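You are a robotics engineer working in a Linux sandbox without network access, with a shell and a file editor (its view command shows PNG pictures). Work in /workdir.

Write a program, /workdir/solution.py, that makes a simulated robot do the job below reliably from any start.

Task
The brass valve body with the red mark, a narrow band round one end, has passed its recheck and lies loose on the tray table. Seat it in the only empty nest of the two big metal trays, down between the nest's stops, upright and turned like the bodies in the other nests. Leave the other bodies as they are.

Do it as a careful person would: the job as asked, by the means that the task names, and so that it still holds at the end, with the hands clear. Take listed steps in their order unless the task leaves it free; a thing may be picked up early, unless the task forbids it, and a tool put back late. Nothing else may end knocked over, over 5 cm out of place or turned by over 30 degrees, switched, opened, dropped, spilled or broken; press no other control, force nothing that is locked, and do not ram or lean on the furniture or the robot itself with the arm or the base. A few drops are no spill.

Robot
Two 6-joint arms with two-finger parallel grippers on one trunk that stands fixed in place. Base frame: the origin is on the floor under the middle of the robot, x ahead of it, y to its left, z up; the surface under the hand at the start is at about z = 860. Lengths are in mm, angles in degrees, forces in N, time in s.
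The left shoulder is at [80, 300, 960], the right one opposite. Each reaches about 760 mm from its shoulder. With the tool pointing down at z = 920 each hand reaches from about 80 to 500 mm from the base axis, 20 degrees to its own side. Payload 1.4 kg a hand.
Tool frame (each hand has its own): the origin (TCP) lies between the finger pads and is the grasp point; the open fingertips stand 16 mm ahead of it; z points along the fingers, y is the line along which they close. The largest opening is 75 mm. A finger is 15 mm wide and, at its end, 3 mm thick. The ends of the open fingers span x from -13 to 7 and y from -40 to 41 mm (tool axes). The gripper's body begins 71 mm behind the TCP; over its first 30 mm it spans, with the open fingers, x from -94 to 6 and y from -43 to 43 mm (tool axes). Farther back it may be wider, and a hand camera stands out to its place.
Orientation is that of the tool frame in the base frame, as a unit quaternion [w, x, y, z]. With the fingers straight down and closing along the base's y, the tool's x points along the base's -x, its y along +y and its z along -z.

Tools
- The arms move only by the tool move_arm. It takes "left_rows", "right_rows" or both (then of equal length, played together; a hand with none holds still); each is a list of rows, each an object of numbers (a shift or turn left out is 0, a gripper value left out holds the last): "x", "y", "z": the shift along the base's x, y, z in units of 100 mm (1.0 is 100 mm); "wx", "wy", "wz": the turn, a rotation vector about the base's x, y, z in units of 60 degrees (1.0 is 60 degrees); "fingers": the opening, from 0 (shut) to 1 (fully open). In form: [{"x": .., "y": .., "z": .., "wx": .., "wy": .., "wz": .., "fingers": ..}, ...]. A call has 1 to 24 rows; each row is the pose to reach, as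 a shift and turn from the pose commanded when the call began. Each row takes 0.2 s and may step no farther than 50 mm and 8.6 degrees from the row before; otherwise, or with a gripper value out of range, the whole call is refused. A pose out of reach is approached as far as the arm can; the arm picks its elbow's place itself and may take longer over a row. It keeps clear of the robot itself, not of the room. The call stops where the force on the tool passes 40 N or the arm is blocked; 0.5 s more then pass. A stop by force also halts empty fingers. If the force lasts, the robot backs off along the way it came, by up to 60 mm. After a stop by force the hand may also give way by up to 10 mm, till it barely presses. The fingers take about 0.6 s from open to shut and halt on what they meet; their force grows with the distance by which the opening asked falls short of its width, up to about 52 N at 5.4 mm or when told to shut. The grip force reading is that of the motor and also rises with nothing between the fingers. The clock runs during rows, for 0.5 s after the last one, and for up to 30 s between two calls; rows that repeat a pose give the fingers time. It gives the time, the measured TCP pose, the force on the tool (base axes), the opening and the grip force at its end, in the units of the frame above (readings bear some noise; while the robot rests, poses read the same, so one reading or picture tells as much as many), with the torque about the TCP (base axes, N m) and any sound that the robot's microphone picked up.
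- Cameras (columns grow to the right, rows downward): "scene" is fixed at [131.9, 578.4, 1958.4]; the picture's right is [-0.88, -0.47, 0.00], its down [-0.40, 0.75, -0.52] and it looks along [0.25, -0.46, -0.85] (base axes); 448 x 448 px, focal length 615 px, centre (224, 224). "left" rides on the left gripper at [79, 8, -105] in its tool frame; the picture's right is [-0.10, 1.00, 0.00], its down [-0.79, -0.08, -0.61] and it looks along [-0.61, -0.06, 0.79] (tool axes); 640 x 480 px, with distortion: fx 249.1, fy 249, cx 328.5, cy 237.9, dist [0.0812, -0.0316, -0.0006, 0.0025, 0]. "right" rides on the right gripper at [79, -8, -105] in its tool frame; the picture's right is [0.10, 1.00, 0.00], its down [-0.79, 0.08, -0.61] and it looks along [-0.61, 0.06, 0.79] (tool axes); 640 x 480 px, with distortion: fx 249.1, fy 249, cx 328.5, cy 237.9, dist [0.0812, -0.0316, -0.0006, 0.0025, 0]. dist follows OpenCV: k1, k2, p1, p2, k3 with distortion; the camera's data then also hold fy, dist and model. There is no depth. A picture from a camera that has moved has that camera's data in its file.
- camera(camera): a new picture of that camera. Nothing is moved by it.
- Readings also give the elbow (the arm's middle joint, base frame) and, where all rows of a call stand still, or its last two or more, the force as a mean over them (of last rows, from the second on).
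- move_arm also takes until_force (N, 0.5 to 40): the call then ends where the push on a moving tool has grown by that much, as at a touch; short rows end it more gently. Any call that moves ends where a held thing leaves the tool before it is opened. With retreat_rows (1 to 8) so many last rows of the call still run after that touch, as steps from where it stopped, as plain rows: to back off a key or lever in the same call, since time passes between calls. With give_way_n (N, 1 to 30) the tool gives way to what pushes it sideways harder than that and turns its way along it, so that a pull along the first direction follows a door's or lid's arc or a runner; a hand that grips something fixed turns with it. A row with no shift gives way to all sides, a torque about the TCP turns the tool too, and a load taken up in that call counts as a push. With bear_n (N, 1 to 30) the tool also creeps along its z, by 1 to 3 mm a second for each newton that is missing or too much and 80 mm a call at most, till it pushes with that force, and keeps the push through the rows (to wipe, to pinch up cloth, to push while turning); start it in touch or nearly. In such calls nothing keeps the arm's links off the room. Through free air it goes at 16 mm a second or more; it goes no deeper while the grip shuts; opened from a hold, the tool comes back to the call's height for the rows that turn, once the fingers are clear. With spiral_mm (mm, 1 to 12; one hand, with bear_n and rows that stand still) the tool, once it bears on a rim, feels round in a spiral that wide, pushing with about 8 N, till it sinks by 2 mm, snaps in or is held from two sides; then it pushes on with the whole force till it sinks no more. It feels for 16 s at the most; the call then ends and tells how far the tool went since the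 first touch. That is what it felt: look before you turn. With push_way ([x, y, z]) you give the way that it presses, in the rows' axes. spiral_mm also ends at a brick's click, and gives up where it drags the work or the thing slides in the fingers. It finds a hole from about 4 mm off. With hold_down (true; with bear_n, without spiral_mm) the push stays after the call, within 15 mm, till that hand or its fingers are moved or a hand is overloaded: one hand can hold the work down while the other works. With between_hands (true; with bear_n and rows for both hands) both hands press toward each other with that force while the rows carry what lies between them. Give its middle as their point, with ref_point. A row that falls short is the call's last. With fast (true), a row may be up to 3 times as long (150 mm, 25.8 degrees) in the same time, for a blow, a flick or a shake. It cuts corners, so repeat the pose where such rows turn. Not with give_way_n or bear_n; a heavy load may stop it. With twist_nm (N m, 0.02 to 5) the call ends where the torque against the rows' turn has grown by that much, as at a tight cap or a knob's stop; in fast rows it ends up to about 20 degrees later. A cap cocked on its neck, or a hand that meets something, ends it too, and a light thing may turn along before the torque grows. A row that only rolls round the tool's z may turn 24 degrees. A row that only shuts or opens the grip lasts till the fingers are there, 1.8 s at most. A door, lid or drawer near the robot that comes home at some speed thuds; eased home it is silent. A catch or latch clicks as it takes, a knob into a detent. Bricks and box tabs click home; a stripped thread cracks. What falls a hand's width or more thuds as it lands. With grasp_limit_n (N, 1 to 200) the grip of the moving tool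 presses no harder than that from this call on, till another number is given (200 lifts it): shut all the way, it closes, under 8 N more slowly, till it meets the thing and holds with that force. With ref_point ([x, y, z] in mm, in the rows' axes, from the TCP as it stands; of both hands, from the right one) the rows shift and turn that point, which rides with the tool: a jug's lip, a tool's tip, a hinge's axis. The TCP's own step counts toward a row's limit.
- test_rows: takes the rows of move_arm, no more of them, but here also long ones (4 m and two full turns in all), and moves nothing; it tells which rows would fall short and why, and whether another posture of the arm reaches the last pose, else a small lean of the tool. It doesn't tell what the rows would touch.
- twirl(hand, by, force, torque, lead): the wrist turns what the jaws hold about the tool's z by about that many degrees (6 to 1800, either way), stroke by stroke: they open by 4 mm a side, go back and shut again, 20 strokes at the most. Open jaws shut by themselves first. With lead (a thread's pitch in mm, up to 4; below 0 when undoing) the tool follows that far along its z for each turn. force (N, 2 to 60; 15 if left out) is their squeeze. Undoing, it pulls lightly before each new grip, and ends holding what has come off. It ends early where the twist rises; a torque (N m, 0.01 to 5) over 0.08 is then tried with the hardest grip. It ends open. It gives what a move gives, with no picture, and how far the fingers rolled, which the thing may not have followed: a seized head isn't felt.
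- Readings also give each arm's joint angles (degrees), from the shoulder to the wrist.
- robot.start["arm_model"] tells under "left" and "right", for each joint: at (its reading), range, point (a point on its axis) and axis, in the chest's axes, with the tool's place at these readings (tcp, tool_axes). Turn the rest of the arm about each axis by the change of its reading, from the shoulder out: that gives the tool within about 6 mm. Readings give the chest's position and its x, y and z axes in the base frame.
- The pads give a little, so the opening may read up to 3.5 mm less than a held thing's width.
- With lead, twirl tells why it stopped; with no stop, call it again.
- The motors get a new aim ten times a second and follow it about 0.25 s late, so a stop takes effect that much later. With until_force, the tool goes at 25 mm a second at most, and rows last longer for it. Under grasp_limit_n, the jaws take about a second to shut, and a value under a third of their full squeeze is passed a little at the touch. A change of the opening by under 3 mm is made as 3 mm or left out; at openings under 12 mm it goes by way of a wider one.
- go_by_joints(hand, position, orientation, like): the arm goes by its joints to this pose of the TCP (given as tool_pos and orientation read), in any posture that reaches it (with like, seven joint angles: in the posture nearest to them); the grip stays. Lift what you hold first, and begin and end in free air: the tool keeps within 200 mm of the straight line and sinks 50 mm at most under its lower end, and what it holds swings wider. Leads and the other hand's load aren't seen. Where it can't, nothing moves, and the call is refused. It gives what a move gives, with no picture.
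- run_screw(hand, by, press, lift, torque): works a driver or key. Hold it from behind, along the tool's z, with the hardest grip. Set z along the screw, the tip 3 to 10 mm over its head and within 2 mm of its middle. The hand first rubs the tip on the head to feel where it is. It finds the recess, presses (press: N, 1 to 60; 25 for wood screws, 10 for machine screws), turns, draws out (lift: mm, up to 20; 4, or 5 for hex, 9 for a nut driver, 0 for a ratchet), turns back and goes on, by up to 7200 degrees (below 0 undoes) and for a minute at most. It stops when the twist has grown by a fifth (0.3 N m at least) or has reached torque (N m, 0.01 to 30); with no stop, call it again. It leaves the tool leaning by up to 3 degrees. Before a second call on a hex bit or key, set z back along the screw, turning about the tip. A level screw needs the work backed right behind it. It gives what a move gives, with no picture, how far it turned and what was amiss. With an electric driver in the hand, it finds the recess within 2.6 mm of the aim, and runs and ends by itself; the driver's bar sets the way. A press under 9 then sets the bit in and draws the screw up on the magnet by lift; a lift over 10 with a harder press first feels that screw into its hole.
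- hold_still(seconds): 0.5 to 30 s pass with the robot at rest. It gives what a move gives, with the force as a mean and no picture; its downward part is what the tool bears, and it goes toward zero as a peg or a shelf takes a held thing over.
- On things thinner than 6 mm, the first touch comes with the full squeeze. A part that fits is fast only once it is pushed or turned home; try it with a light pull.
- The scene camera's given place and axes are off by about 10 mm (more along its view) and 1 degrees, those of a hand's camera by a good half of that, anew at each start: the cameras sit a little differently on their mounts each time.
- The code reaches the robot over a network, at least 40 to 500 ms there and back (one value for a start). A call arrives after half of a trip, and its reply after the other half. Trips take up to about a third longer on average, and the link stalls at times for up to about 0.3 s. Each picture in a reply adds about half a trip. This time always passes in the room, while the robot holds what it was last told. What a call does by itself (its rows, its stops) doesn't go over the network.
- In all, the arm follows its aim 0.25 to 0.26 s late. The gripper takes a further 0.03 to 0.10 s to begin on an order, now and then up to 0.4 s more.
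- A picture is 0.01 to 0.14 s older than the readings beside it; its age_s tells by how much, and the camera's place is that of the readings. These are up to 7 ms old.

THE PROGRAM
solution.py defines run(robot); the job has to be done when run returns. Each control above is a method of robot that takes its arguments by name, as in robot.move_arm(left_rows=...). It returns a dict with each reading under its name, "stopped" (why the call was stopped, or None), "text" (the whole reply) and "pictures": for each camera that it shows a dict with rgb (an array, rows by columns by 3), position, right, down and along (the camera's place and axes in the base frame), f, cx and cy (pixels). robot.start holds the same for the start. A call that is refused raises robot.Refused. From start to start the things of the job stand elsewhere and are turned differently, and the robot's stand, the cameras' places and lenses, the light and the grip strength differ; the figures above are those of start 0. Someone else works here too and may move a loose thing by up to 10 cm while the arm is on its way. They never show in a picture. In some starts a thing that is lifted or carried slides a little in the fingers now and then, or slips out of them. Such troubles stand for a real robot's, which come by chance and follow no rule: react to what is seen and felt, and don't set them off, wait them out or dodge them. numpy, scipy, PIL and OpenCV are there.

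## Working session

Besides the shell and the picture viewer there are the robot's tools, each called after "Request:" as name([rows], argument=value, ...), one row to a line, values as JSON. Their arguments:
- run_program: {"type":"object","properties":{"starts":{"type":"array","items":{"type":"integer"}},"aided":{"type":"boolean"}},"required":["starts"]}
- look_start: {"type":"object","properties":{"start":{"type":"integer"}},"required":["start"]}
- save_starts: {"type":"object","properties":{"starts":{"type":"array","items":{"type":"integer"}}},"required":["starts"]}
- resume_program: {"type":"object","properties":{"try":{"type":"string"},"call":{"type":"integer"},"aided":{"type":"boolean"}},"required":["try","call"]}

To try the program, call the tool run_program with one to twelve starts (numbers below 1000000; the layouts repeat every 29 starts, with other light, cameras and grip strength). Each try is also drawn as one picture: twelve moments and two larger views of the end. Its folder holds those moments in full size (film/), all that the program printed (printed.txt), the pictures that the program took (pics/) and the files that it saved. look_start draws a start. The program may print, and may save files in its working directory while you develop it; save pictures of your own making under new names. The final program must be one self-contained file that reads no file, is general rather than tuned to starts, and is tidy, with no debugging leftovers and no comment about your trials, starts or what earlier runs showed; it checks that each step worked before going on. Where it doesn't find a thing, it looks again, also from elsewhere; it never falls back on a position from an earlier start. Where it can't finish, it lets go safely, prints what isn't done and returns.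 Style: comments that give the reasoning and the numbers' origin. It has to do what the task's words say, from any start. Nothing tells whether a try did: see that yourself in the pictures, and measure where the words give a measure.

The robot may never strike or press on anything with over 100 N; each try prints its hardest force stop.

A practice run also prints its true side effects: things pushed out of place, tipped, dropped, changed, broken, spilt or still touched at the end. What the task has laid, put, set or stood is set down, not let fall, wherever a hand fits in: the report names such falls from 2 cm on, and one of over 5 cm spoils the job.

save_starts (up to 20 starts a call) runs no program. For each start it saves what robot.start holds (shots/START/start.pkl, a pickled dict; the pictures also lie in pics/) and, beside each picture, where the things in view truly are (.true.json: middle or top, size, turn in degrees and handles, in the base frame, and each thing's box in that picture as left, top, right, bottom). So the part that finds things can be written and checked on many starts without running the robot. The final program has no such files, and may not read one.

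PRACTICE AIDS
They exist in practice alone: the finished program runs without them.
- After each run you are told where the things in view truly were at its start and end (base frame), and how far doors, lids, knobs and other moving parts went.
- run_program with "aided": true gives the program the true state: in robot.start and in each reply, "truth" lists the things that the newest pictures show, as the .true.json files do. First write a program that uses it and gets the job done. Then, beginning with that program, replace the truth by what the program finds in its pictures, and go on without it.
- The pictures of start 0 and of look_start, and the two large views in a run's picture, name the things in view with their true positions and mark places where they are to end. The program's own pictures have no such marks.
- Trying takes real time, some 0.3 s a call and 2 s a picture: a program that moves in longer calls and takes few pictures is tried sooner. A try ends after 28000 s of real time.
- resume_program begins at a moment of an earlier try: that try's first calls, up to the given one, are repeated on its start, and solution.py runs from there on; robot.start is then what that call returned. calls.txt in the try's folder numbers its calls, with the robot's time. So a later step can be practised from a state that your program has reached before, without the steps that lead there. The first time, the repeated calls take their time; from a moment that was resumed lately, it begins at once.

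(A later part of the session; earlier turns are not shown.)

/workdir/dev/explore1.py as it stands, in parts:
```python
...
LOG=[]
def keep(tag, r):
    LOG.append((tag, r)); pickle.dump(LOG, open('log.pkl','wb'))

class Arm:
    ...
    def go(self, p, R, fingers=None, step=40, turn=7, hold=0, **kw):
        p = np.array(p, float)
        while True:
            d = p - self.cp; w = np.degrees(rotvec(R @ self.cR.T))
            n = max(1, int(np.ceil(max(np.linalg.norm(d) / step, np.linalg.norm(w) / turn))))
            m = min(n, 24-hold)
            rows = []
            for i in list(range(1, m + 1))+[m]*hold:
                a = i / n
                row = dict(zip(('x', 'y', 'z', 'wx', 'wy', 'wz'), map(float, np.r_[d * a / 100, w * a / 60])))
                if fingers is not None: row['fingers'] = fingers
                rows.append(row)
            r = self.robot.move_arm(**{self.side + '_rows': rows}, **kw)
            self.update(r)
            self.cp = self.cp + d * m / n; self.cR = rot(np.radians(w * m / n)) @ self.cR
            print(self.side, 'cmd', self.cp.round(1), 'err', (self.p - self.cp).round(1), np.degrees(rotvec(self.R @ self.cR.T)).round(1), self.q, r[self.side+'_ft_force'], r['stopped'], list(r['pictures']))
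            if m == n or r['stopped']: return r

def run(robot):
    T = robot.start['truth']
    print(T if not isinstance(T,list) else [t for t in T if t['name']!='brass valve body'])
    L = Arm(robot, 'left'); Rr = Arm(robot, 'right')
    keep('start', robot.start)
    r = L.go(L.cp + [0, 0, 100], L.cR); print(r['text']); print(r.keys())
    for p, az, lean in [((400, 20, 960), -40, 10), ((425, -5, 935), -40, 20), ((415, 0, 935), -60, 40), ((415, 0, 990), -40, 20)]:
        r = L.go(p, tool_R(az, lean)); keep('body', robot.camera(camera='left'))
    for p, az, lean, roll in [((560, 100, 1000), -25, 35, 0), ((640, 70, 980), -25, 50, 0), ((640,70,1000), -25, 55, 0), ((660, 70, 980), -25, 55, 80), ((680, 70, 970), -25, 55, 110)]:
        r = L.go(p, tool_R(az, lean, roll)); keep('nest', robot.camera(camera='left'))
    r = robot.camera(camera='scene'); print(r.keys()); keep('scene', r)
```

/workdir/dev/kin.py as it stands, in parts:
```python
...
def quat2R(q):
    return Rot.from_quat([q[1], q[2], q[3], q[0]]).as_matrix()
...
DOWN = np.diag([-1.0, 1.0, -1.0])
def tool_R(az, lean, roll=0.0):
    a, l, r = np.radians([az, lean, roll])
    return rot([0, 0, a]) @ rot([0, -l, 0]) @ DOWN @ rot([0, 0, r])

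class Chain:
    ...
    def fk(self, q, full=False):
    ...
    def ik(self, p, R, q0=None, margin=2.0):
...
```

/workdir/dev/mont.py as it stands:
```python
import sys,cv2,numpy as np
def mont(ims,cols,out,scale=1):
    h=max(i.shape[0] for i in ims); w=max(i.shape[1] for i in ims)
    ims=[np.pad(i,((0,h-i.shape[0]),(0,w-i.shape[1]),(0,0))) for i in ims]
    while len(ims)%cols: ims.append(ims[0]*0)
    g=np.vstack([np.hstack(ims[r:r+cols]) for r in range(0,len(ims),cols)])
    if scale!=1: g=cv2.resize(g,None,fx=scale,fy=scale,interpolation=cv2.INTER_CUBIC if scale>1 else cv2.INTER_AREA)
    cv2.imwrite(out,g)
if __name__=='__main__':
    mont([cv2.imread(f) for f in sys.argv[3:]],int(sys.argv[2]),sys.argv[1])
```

View /workdir/dev/a.png

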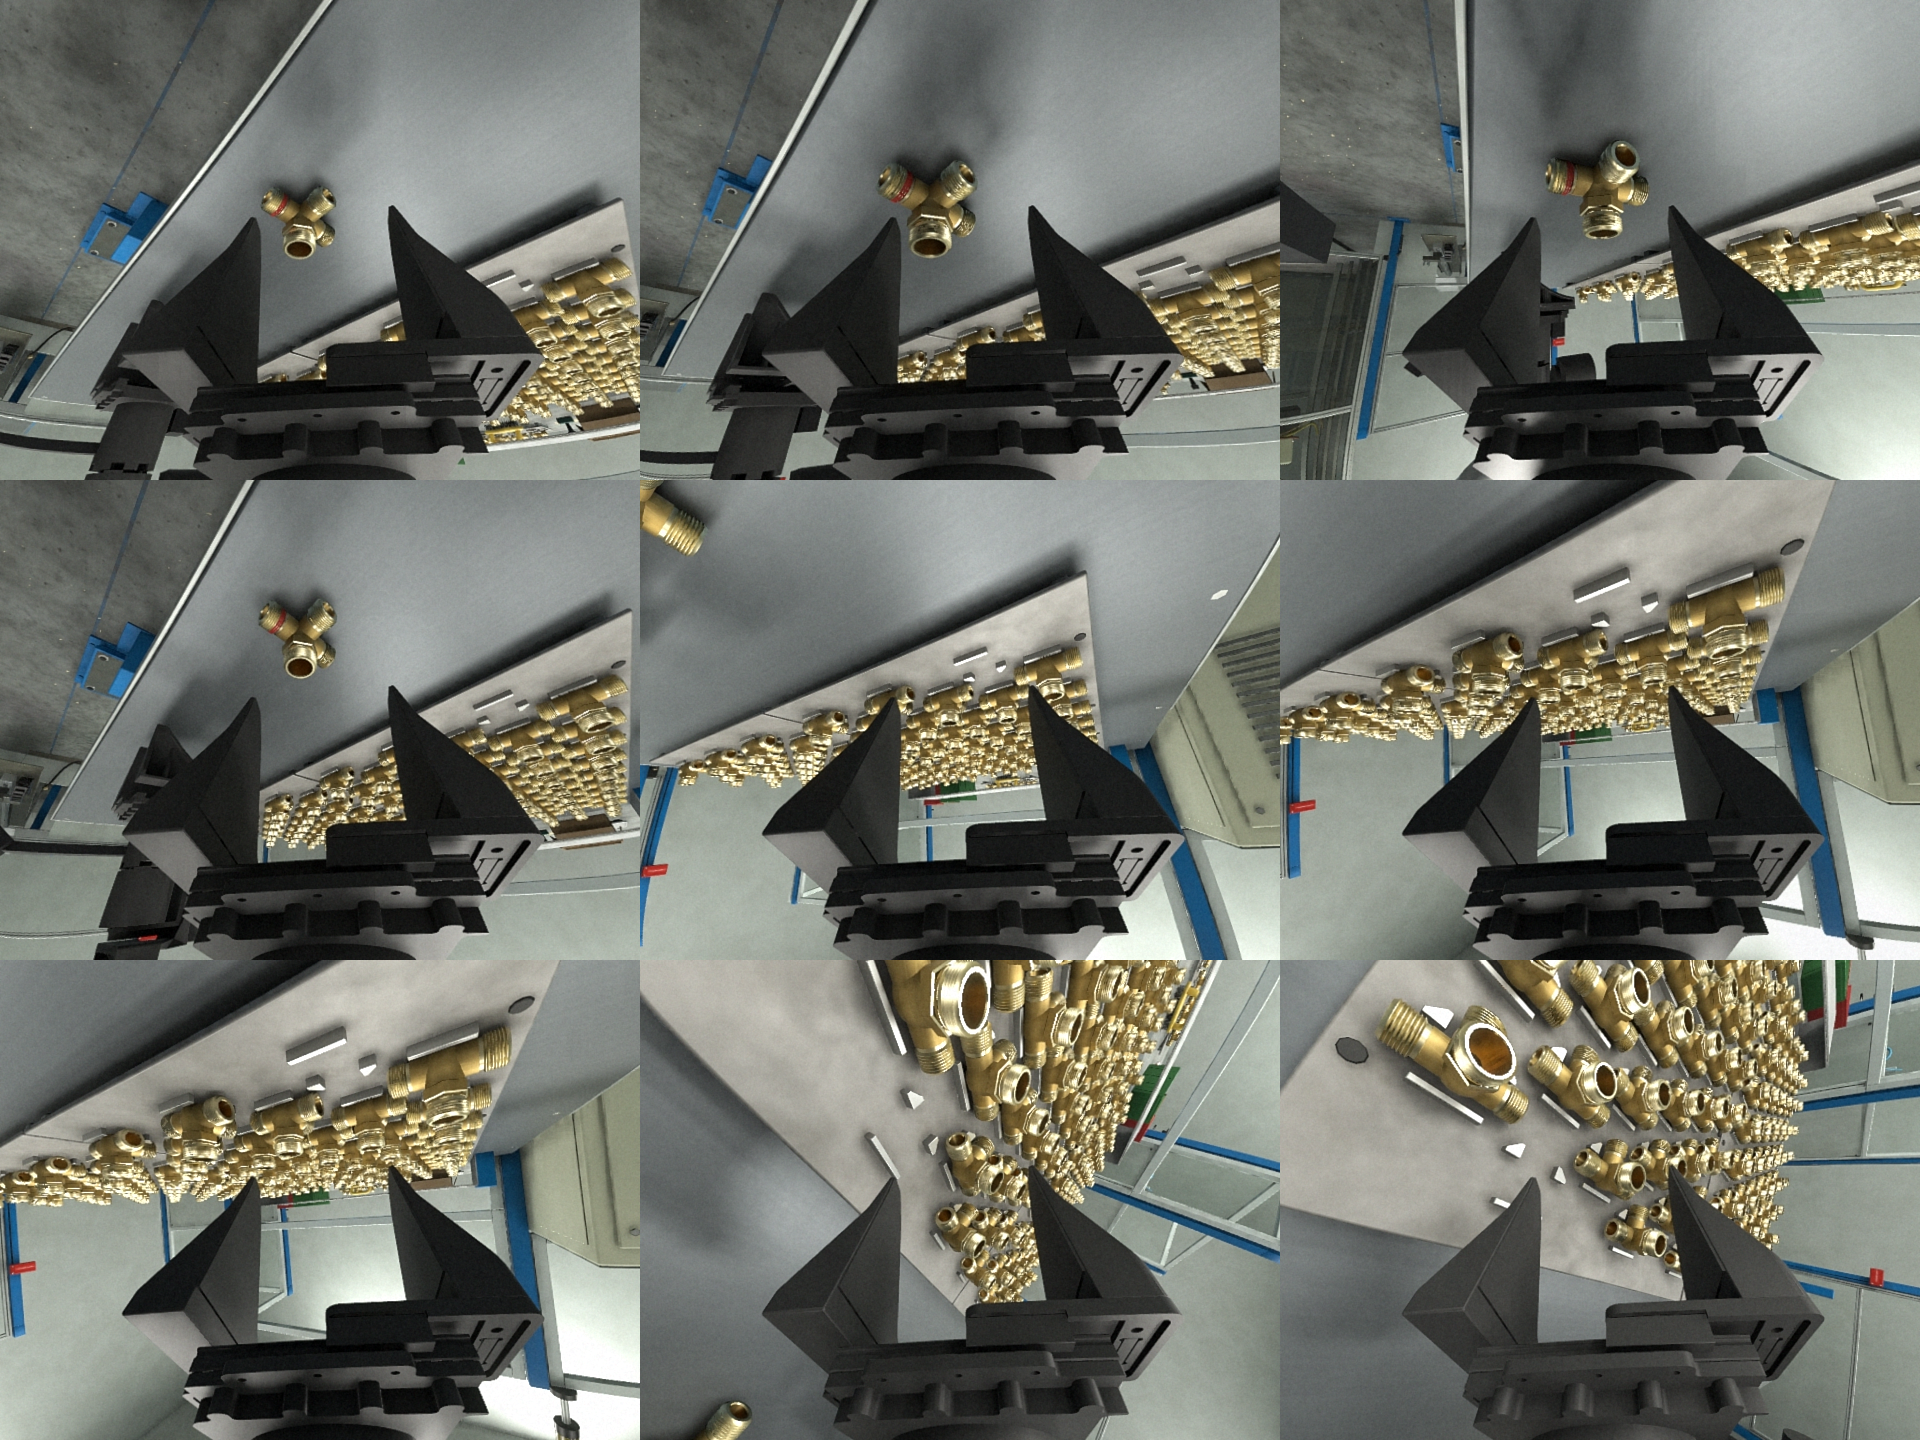

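```bash
cd /workdir; python3 - <<'EOF'
import cv2,sys
sys.path.insert(0,'dev')
from mont import mont
def crop(n,x,y,w=150,h=150,s=5):
    im=cv2.imread(f'runs/005_start0/pics/{n:03d}_left.png')[y:y+h,x:x+w]
    return cv2.resize(im,None,fx=s,fy=s,interpolation=cv2.INTER_CUBIC)[::-1,::-1]
mont([crop(6,215,135),crop(8,245,115),crop(22,85,20,187,187,4),crop(17,270,10,250,250,3)],2,'dev/a.png')
EOF
```

```text
(no output)
```

View /workdir/dev/a.png

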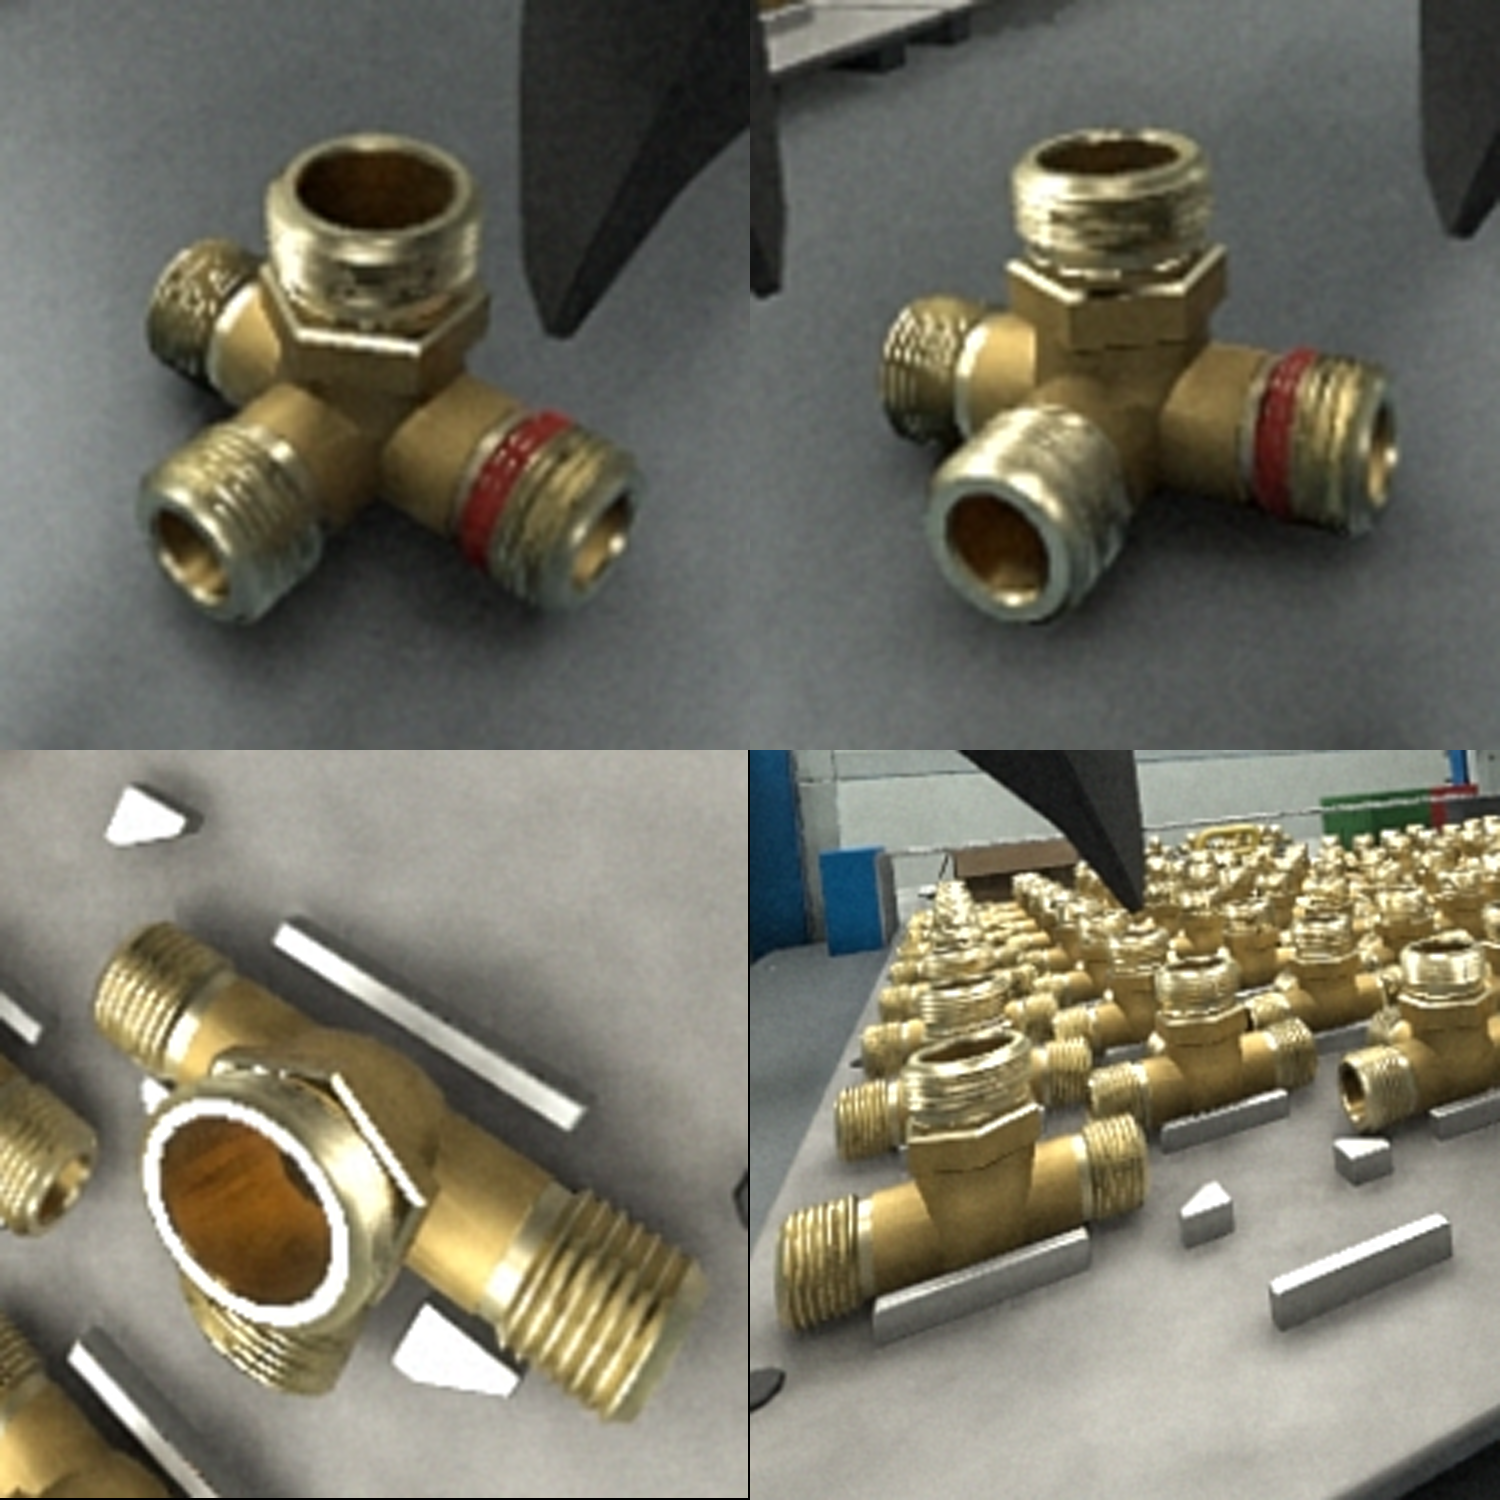

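```bash
cd /workdir; python3 - <<'EOF'
s=open('dev/explore1.py').read()
s=s[:s.index('def run(robot)')]
s=s.replace("            print(self.side, 'cmd'","            MOV.append((self.side,self.cp.copy(),self.cR.copy(),{k:v for k,v in r.items() if k not in ('text',)}))\n            if 0: print(self.side, 'cmd'")
s=s.replace("LOG=[]","LOG=[]; MOV=[]").replace("LOG.append((tag, r)); pickle.dump(LOG, open('log.pkl','wb'))","LOG.append((tag, r))")
s+='''
def dump():
    pickle.dump((LOG,MOV), open('log.pkl','wb'))
def snap(robot, A, tag):
    r = robot.camera(camera=A.side); r['read']=A.last; r['side']=A.side; keep(tag, r); return r
'''
open('dev/exlib.py','w').write(s)
EOF
cat > dev/explore2.py <<'EOF'
def run(robot):
    T = robot.start['truth']
    b = np.array([t for t in T if t['name'].startswith('red')][0]['centre'])
    n = np.array([t for t in T if t['name'].startswith('empty')][0]['top'])
    keep('start', robot.start)
    for side, sg in (('left', 1), ('right', -1)):
        A = Arm(robot, side)
        home = A.cp + [0, 0, 100]
        A.go(home, A.cR)
        def visit(p, R, tag):
            q, e = A.chain.ik(np.array(p, float), R, [20,40,70,20,90,0])
            if e > 1: print('skip', side, p); return
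            A.go(p, R); snap(robot, A, tag)
        for az, lean, up, fw in [(-20, 30, 70, 0), (10, 50, 70, -10), (-40, 55, 65, 0), (-40, 30, 70, 40), (-40, 30, 100, 90), (-70, 40, 75, 20), (-100, 45, 65, 0), (-100, 25, 70, 30)]:
            a = np.radians(az * sg)
            visit(b + [fw * np.cos(a), fw * np.sin(a), up], tool_R(az * sg, lean), 'body')
        A.go(b + [50, 0, 130], tool_R(-35 * sg, 40))
        for d, az, lean, roll in [((-90, 30, 120), -25, 40, 0), ((-50, 10, 100), -25, 48, 0), ((-20, 0, 130), -25, 60, 0), ((-20, 0, 85), -25, 60, 0),
                                  ((-50, 50, 110), -20, 52, 100), ((-40, -20, 110), -25, 57, 110), ((-40, -80, 130), -33, 66, 110), ((-40, 0, 130), -25, 60, 0), ((-50, -50, 110), -30, 62, -100),  ((-40, 40, 110), -25, 57, -110), ((-90, 30, 120), -25, 45, 0)]:
            visit(n + np.array(d) * [1, sg, 1], tool_R(az * sg, lean, roll * sg), 'nest')
        # friction: small joint steps
        p0 = np.array([620, 40*sg, 1000.]); R0 = tool_R(-25*sg, 52)
        A.go(p0, R0)
        q0, _ = A.chain.ik(p0, R0, A.q)
        MOV.append(('mark', side))
        for k in list(range(1, 9)) + list(range(7, -9, -1)) + list(range(-7, 1)):
            q = q0 + k * np.array([.25, .25, -.25, .5, .5, .5])
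            A.go(*A.chain.fk(q))
        MOV.append(('mark', side))
        A.go(home, DOWN)
    dump()
EOF
cat dev/kin.py dev/exlib.py dev/explore2.py > solution.py
```

```text
(no output)
```

Request:
run_program(starts=[2,4], aided=true)

```text
start 2: the program ran to its end; ended at 171 s after 142 calls; force stops 0; side effects: none; picture: runs/006_start2/film.png
truly, at the start (base frame, mm): red-marked valve body middle [451.0, -78.0, 885.0], turned -55.0 degrees; empty tray nest top [641.0, 11.0, 880.0], turned 90.0 degrees; brass valve body middle [646.0, -268.0, 905.0], turned 92.0 degrees; brass valve body middle [646.0, -451.0, 905.0], turned 90.0 degrees; brass valve body middle [646.0, -128.0, 905.0], turned 91.0 degrees; brass valve body middle [690.0, -381.0, 905.0], turned 91.0 degrees; brass valve body middle [690.0, -199.0, 905.0], turned 89.0 degrees; brass valve body middle [735.0, -269.0, 905.0], turned 88.0 degrees; brass valve body middle [690.0, 81.0, 905.0], turned 92.0 degrees; brass valve body middle [690.0, -522.0, 905.0], turned 89.0 degrees; brass valve body middle [735.0, -451.0, 905.0], turned 92.0 degrees; brass valve body middle [735.0, -130.0, 905.0], turned 89.0 degrees; brass valve body middle [690.0, -59.0, 905.0], turned 91.0 degrees; brass valve body middle [646.0, -592.0, 905.0], turned 88.0 degrees; brass valve body middle [780.0, -200.0, 905.0], turned 88.0 degrees; brass valve body middle [824.0, -268.0, 905.0], turned 92.0 degrees
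truly, at the end (base frame, mm): red-marked valve body middle [437.0, 16.0, 885.0], turned -43.0 degrees; empty tray nest top [641.0, 11.0, 880.0], turned 90.0 degrees; brass valve body middle [646.0, -268.0, 905.0], turned 92.0 degrees; brass valve body middle [646.0, -451.0, 905.0], turned 90.0 degrees; brass valve body middle [646.0, -128.0, 905.0], turned 91.0 degrees; brass valve body middle [690.0, -381.0, 905.0], turned 91.0 degrees; brass valve body middle [690.0, -199.0, 905.0], turned 89.0 degrees; brass valve body middle [735.0, -269.0, 905.0], turned 88.0 degrees; brass valve body middle [690.0, -522.0, 905.0], turned 89.0 degrees; brass valve body middle [690.0, 81.0, 905.0], turned 92.0 degrees; brass valve body middle [735.0, -451.0, 905.0], turned 92.0 degrees; brass valve body middle [735.0, -130.0, 905.0], turned 89.0 degrees; brass valve body middle [690.0, -59.0, 905.0], turned 91.0 degrees; brass valve body middle [646.0, -592.0, 905.0], turned 88.0 degrees; brass valve body middle [780.0, -382.0, 905.0], turned 91.0 degrees; brass valve body middle [780.0, -200.0, 905.0], turned 88.0 degrees
skip left [ 481.64177772 -103.71150439  955.        ]
skip left [ 519.94399988 -135.85088487  985.        ]
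skip left [ 445.79055467 -107.54423259  955.        ]

start 4: the program ran to its end; ended at 152 s after 144 calls; force stops 0; side effects: none; picture: runs/006_start4/film.png
truly, at the start (base frame, mm): red-marked valve body middle [428.0, -16.0, 885.0], turned -139.0 degrees; empty tray nest top [641.0, 11.0, 880.0], turned 90.0 degrees; brass valve body middle [646.0, -268.0, 905.0], turned 92.0 degrees; brass valve body middle [646.0, -451.0, 905.0], turned 90.0 degrees; brass valve body middle [646.0, -128.0, 905.0], turned 91.0 degrees; brass valve body middle [690.0, -381.0, 905.0], turned 91.0 degrees; brass valve body middle [690.0, -199.0, 905.0], turned 89.0 degrees; brass valve body middle [735.0, -269.0, 905.0], turned 88.0 degrees; brass valve body middle [690.0, 81.0, 905.0], turned 92.0 degrees; brass valve body middle [690.0, -522.0, 905.0], turned 89.0 degrees; brass valve body middle [735.0, -451.0, 905.0], turned 92.0 degrees; brass valve body middle [735.0, -130.0, 905.0], turned 89.0 degrees; brass valve body middle [690.0, -59.0, 905.0], turned 91.0 degrees; brass valve body middle [646.0, -592.0, 905.0], turned 88.0 degrees; brass valve body middle [780.0, -382.0, 905.0], turned 91.0 degrees; brass valve body middle [780.0, -200.0, 905.0], turned 88.0 degrees
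truly, at the end (base frame, mm): red-marked valve body middle [428.0, -16.0, 885.0], turned -139.0 degrees; empty tray nest top [641.0, 11.0, 880.0], turned 90.0 degrees; brass valve body middle [646.0, -268.0, 905.0], turned 92.0 degrees; brass valve body middle [646.0, -451.0, 905.0], turned 90.0 degrees; brass valve body middle [646.0, -128.0, 905.0], turned 91.0 degrees; brass valve body middle [690.0, -381.0, 905.0], turned 91.0 degrees; brass valve body middle [690.0, -199.0, 905.0], turned 89.0 degrees; brass valve body middle [735.0, -269.0, 905.0], turned 88.0 degrees; brass valve body middle [690.0, 81.0, 905.0], turned 92.0 degrees; brass valve body middle [690.0, -522.0, 905.0], turned 89.0 degrees; brass valve body middle [735.0, -451.0, 905.0], turned 92.0 degrees; brass valve body middle [735.0, -130.0, 905.0], turned 89.0 degrees; brass valve body middle [690.0, -59.0, 905.0], turned 91.0 degrees; brass valve body middle [646.0, -592.0, 905.0], turned 88.0 degrees; brass valve body middle [780.0, -382.0, 905.0], turned 91.0 degrees; brass valve body middle [780.0, -200.0, 905.0], turned 88.0 degrees
skip left [496.94399988 -73.85088487 985.        ]
skip right [496.94399988  41.85088487 985.        ]
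```

```bash
cd /workdir; cat > dev/t2.py <<'EOF'
import pickle,sys
sys.path.insert(0,'dev')
from kin import *
from mont import mont
import cv2
np.set_printoptions(precision=2,suppress=True,linewidth=150)
LOG,MOV=pickle.load(open('runs/006_start4/log.pkl','rb'))
ims=[]
for i,(t,r) in enumerate(LOG[1:]):
    im=r['pictures'][r['side']]['rgb'][...,::-1].copy(); cv2.putText(im,str(i+1),(10,460),0,1.5,(0,0,255),3); ims.append(im)
mont(ims,6,'dev/a.png',0.5)
ch=Chain(LOG[0][1],'left')
on=False
for m in MOV:
    if m[0]=='mark':
        on = not on and m[1]=='left'; continue
    if on:
        r=m[3]; qr=np.array(r['left_joint angles'])[Chain.J]
        qc,_=ch.ik(m[1],m[2],qr); qm,_=ch.ik(np.array(r['left_tool_pos']),quat2R(r['left_orientation']),qr)
        print(qc, qm-qc, np.array(r['left_tool_pos'])-m[1], (qm-qr).round(1) if 0 else '')
print(qm-qr)
EOF
python3 dev/t2.py
```

```text
[25.12 44.8  51.12 32.58 90.4   0.42] [ 0.04 -0.66  0.42 -0.3   0.17 -0.21] [-0.48  0.43  4.65] 
[25.37 45.04 50.88 33.07 90.9   0.92] [-0.14 -0.73  0.65 -0.69 -0.15 -0.29] [0.53 1.16 4.85] 
[25.62 45.29 50.64 33.57 91.4   1.42] [-0.26 -0.82  0.72 -0.48 -0.34 -0.48] [0.16 2.37 4.73] 
[25.87 45.54 50.38 34.07 91.9   1.92] [-0.21 -0.86  0.54 -0.35 -0.32 -0.5 ] [-0.    1.97  6.  ] 
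[26.12 45.81 50.1  34.59 92.4   2.42] [-0.2  -0.93  0.62 -0.44 -0.27 -0.44] [0.05 1.85 6.45] 
[26.37 46.06 49.85 35.09 92.9   2.92] [-0.21 -0.9   0.68 -0.72 -0.37 -0.46] [0.72 1.32 6.48] 
[26.62 46.31 49.6  35.59 93.4   3.42] [-0.34 -0.85  0.49 -0.51 -0.47 -0.44] [1.1  2.37 6.69] 
[26.87 46.55 49.37 36.08 93.9   3.92] [-0.19 -0.47 -0.14 -0.02 -0.23 -0.41] [0.89 1.4  5.89] 
[26.62 46.3  49.61 35.59 93.4   3.42] [-0.03 -0.1   0.06 -0.27  0.13  0.04] [0.9  0.27 1.29] 
[26.37 46.06 49.86 35.09 92.9   2.92] [0.04 0.   0.09 0.09 0.3  0.26] [-0.38  0.42 -0.82] 
[26.12 45.81 50.1  34.59 92.4   2.42] [ 0.22  0.18 -0.1   0.13  0.31  0.08] [-0.75 -1.35 -1.55] 
[25.87 45.56 50.35 34.09 91.9   1.92] [ 0.19  0.52 -0.84  0.83  0.17  0.2 ] [-0.9  -1.43 -1.7 ] 
[25.62 45.3  50.62 33.59 91.4   1.42] [ 0.22  0.83 -0.58  0.71  0.25  0.28] [-1.14 -1.53 -6.37] 
[25.37 45.06 50.85 33.09 90.9   0.92] [ 0.27  0.87 -0.45  0.75  0.34  0.49] [-1.67 -1.74 -7.95] 
[25.12 44.81 51.1  32.59 90.4   0.42] [0.3  0.74 0.19 0.06 0.46 0.34] [-1.18 -1.87 -9.25] 
[24.87 44.54 51.38 32.08 89.9  -0.08] [ 0.2   0.78 -0.12 -0.11  0.36  0.29] [ 0.43 -1.72 -6.97] 
[24.62 44.31 51.6  31.59 89.4  -0.58] [0.21 0.88 0.01 0.09 0.36 0.51] [-0.45 -1.57 -9.51] 
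[24.37 44.06 51.85 31.09 88.9  -1.08] [0.21 0.88 0.09 0.14 0.36 0.05] [ -0.61  -1.15 -10.26] 
[24.12 43.81 52.1  30.59 88.4  -1.58] [ 0.13  1.02 -0.09  0.47  0.11  0.32] [ -1.05  -1.03 -11.42] 
[23.87 43.56 52.35 30.09 87.9  -2.08] [ 0.26  0.95 -0.11  0.38  0.32  0.36] [ -1.08  -1.94 -10.3 ] 
[23.62 43.31 52.6  29.59 87.4  -2.58] [0.19 0.89 0.02 0.32 0.42 0.44] [ -0.78  -0.95 -10.5 ] 
[23.37 43.06 52.85 29.09 86.9  -3.08] [0.12 0.93 0.15 0.22 0.13 0.32] [ -0.77  -0.98 -11.52] 
[23.12 42.81 53.1  28.59 86.4  -3.58] [ 0.21  1.1  -0.37  0.28  0.21  0.4 ] [ 0.15 -2.23 -9.75] 
[22.87 42.56 53.35 28.09 85.9  -4.08] [ 0.22  1.28 -0.59  0.75  0.47  0.38] [ -0.2   -1.39 -11.39] 
[23.12 42.81 53.1  28.59 86.4  -3.58] [ 0.07  0.82  0.2  -0.09  0.04 -0.06] [ 0.25 -0.73 -9.85] 
[23.37 43.06 52.85 29.09 86.9  -3.08] [-0.11  0.59  0.41 -0.11 -0.3  -0.16] [ 0.03  0.52 -8.82] 
[23.62 43.29 52.64 29.57 87.39 -2.58] [-0.18  0.32  0.64 -0.4  -0.44 -0.35] [ 0.22  0.95 -6.9 ] 
[23.87 43.55 52.36 30.09 87.9  -2.08] [-0.15  0.02  0.27 -0.14  0.02 -0.25] [ 0.52  1.76 -1.8 ] 
[24.12 43.8  52.12 30.58 88.4  -1.58] [-0.22 -0.32  0.82 -0.93 -0.38 -0.24] [1.05 1.07 0.08] 
[24.37 44.05 51.87 31.08 88.9  -1.08] [-0.28 -0.4   0.35 -0.45 -0.51 -0.29] [0.89 1.55 2.94] 
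[24.62 44.3  51.62 31.59 89.4  -0.58] [-0.22 -0.35 -0.31  0.21 -0.25 -0.15] [0.55 1.63 5.29] 
[24.87 44.55 51.37 32.08 89.9  -0.08] [-0.33 -0.61  0.49 -0.43 -0.64 -0.39] [0.53 1.98 4.13] 
[-0.06 -0.07  0.06 -0.06 -0.14 -0.07]
```

View /workdir/dev/a.png

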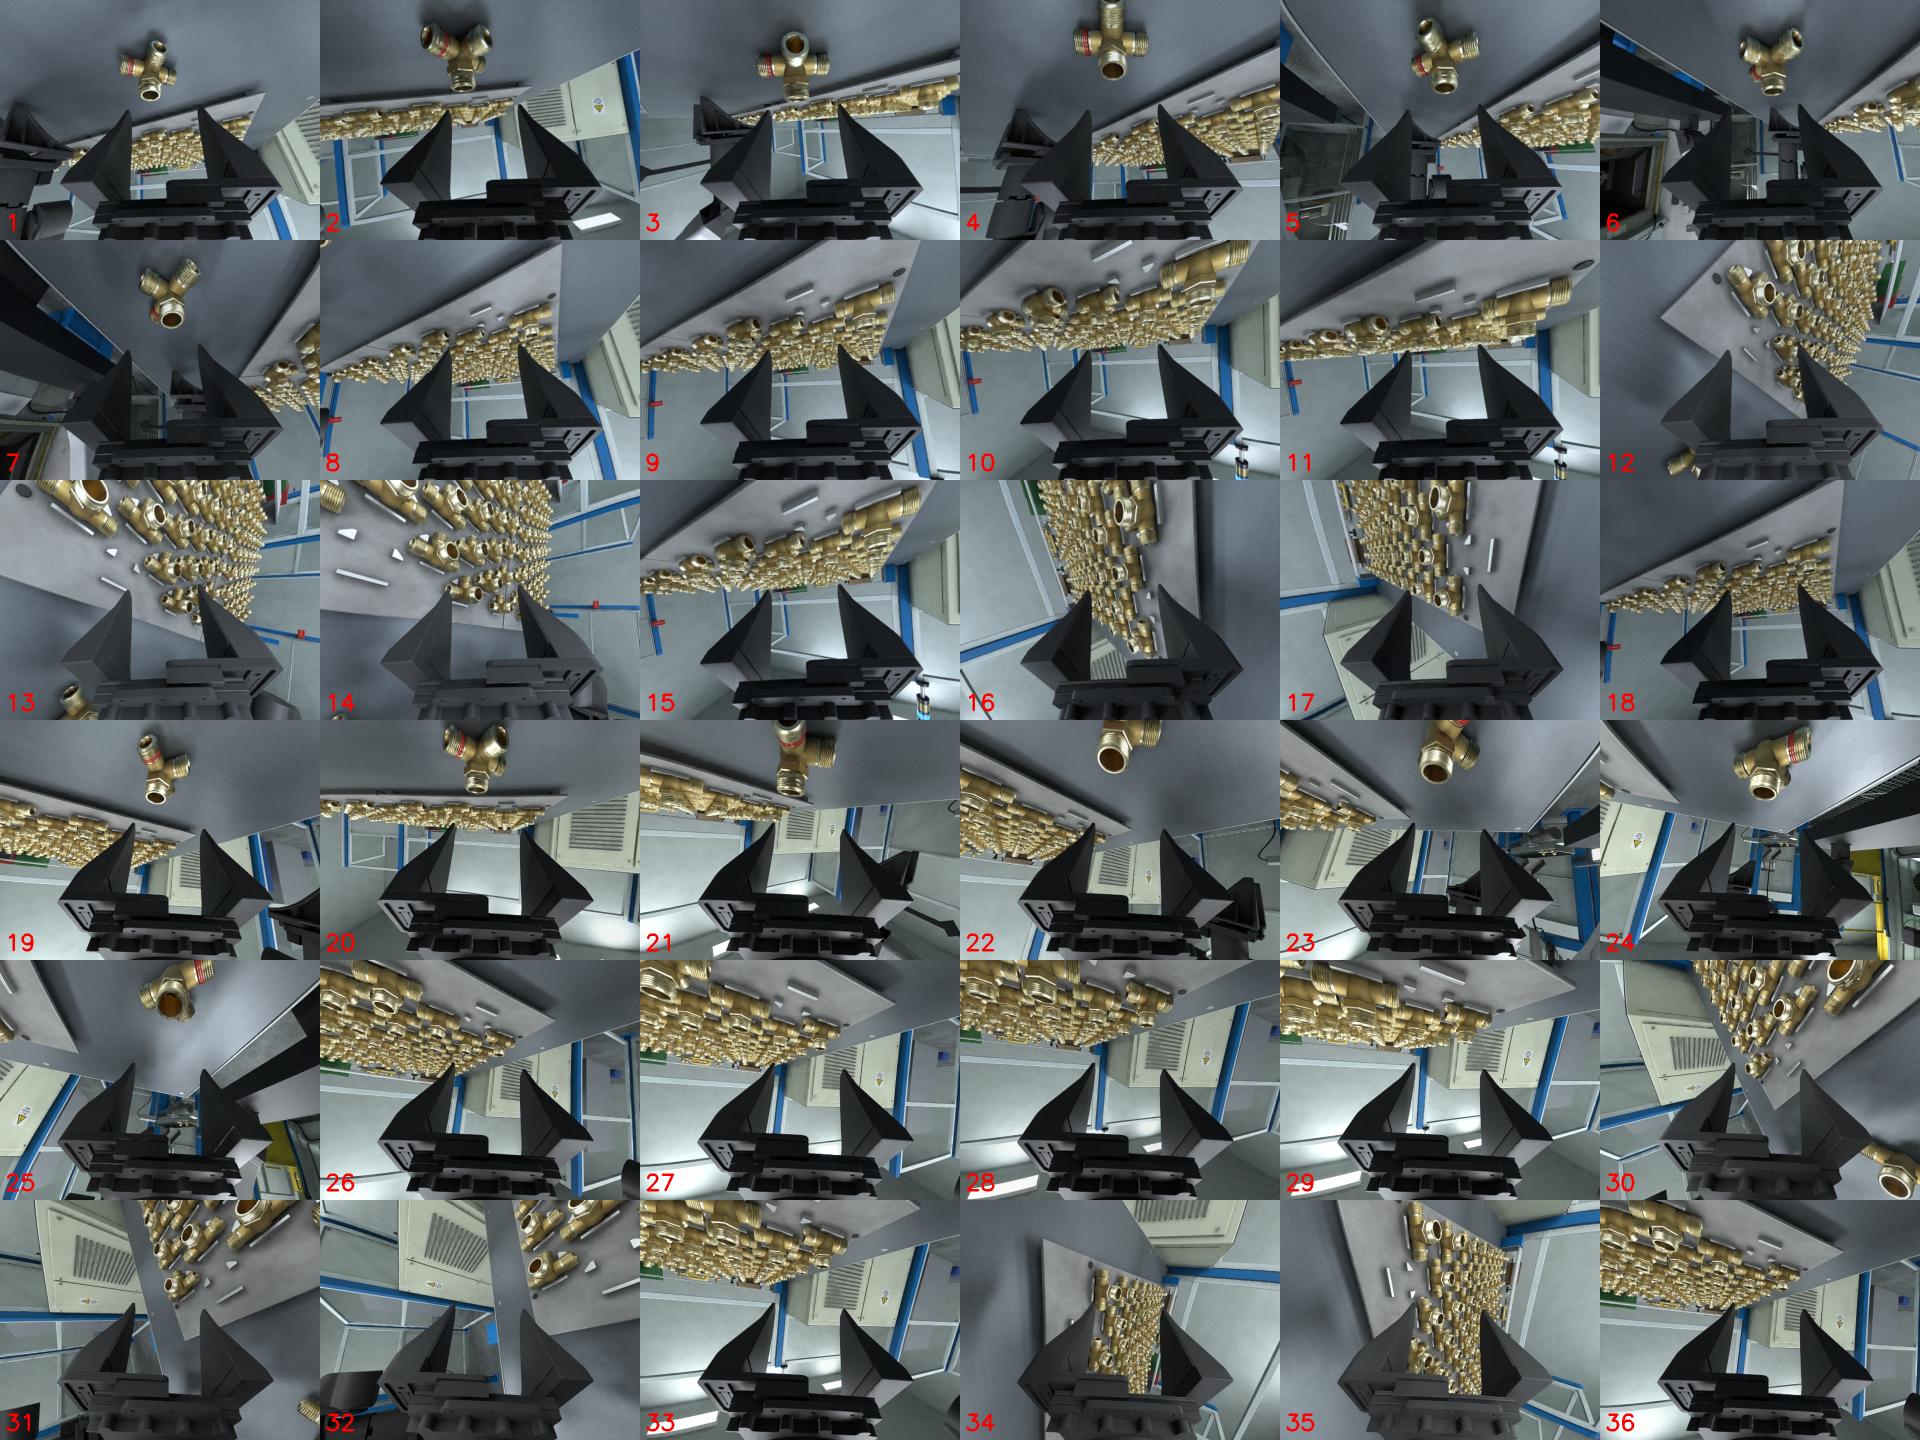

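```bash
cd /workdir; cat > dev/t3.py <<'EOF'
import pickle,sys
sys.path.insert(0,'dev')
from mont import mont
import cv2,numpy as np
LOG,MOV=pickle.load(open('runs/006_start4/log.pkl','rb'))
def crop(i,x,y,w,h,s):
    r=LOG[i][1]; im=r['pictures'][r['side']]['rgb'][y:y+h,x:x+w]
    f=im.astype(np.float32)
    b=np.log((f[...,0]+8)/(f[...,2]+8)); b=np.clip((b+0.4)*200,0,255).astype(np.uint8)
    up=lambda a: cv2.resize(a,None,fx=s,fy=s,interpolation=cv2.INTER_CUBIC)[::-1,::-1]
    return up(im[...,::-1]),up(np.dstack([b]*3))
a=crop(3,220,45,180,180,3); b=crop(7,260,20,180,180,3); c=crop(11,280,20,360,180,3)
mont([np.hstack([a[0],a[1]]),np.hstack([b[0],b[1]]),c[0]],1,'dev/a.png')
EOF
python3 dev/t3.py
```

```text
(no output)
```

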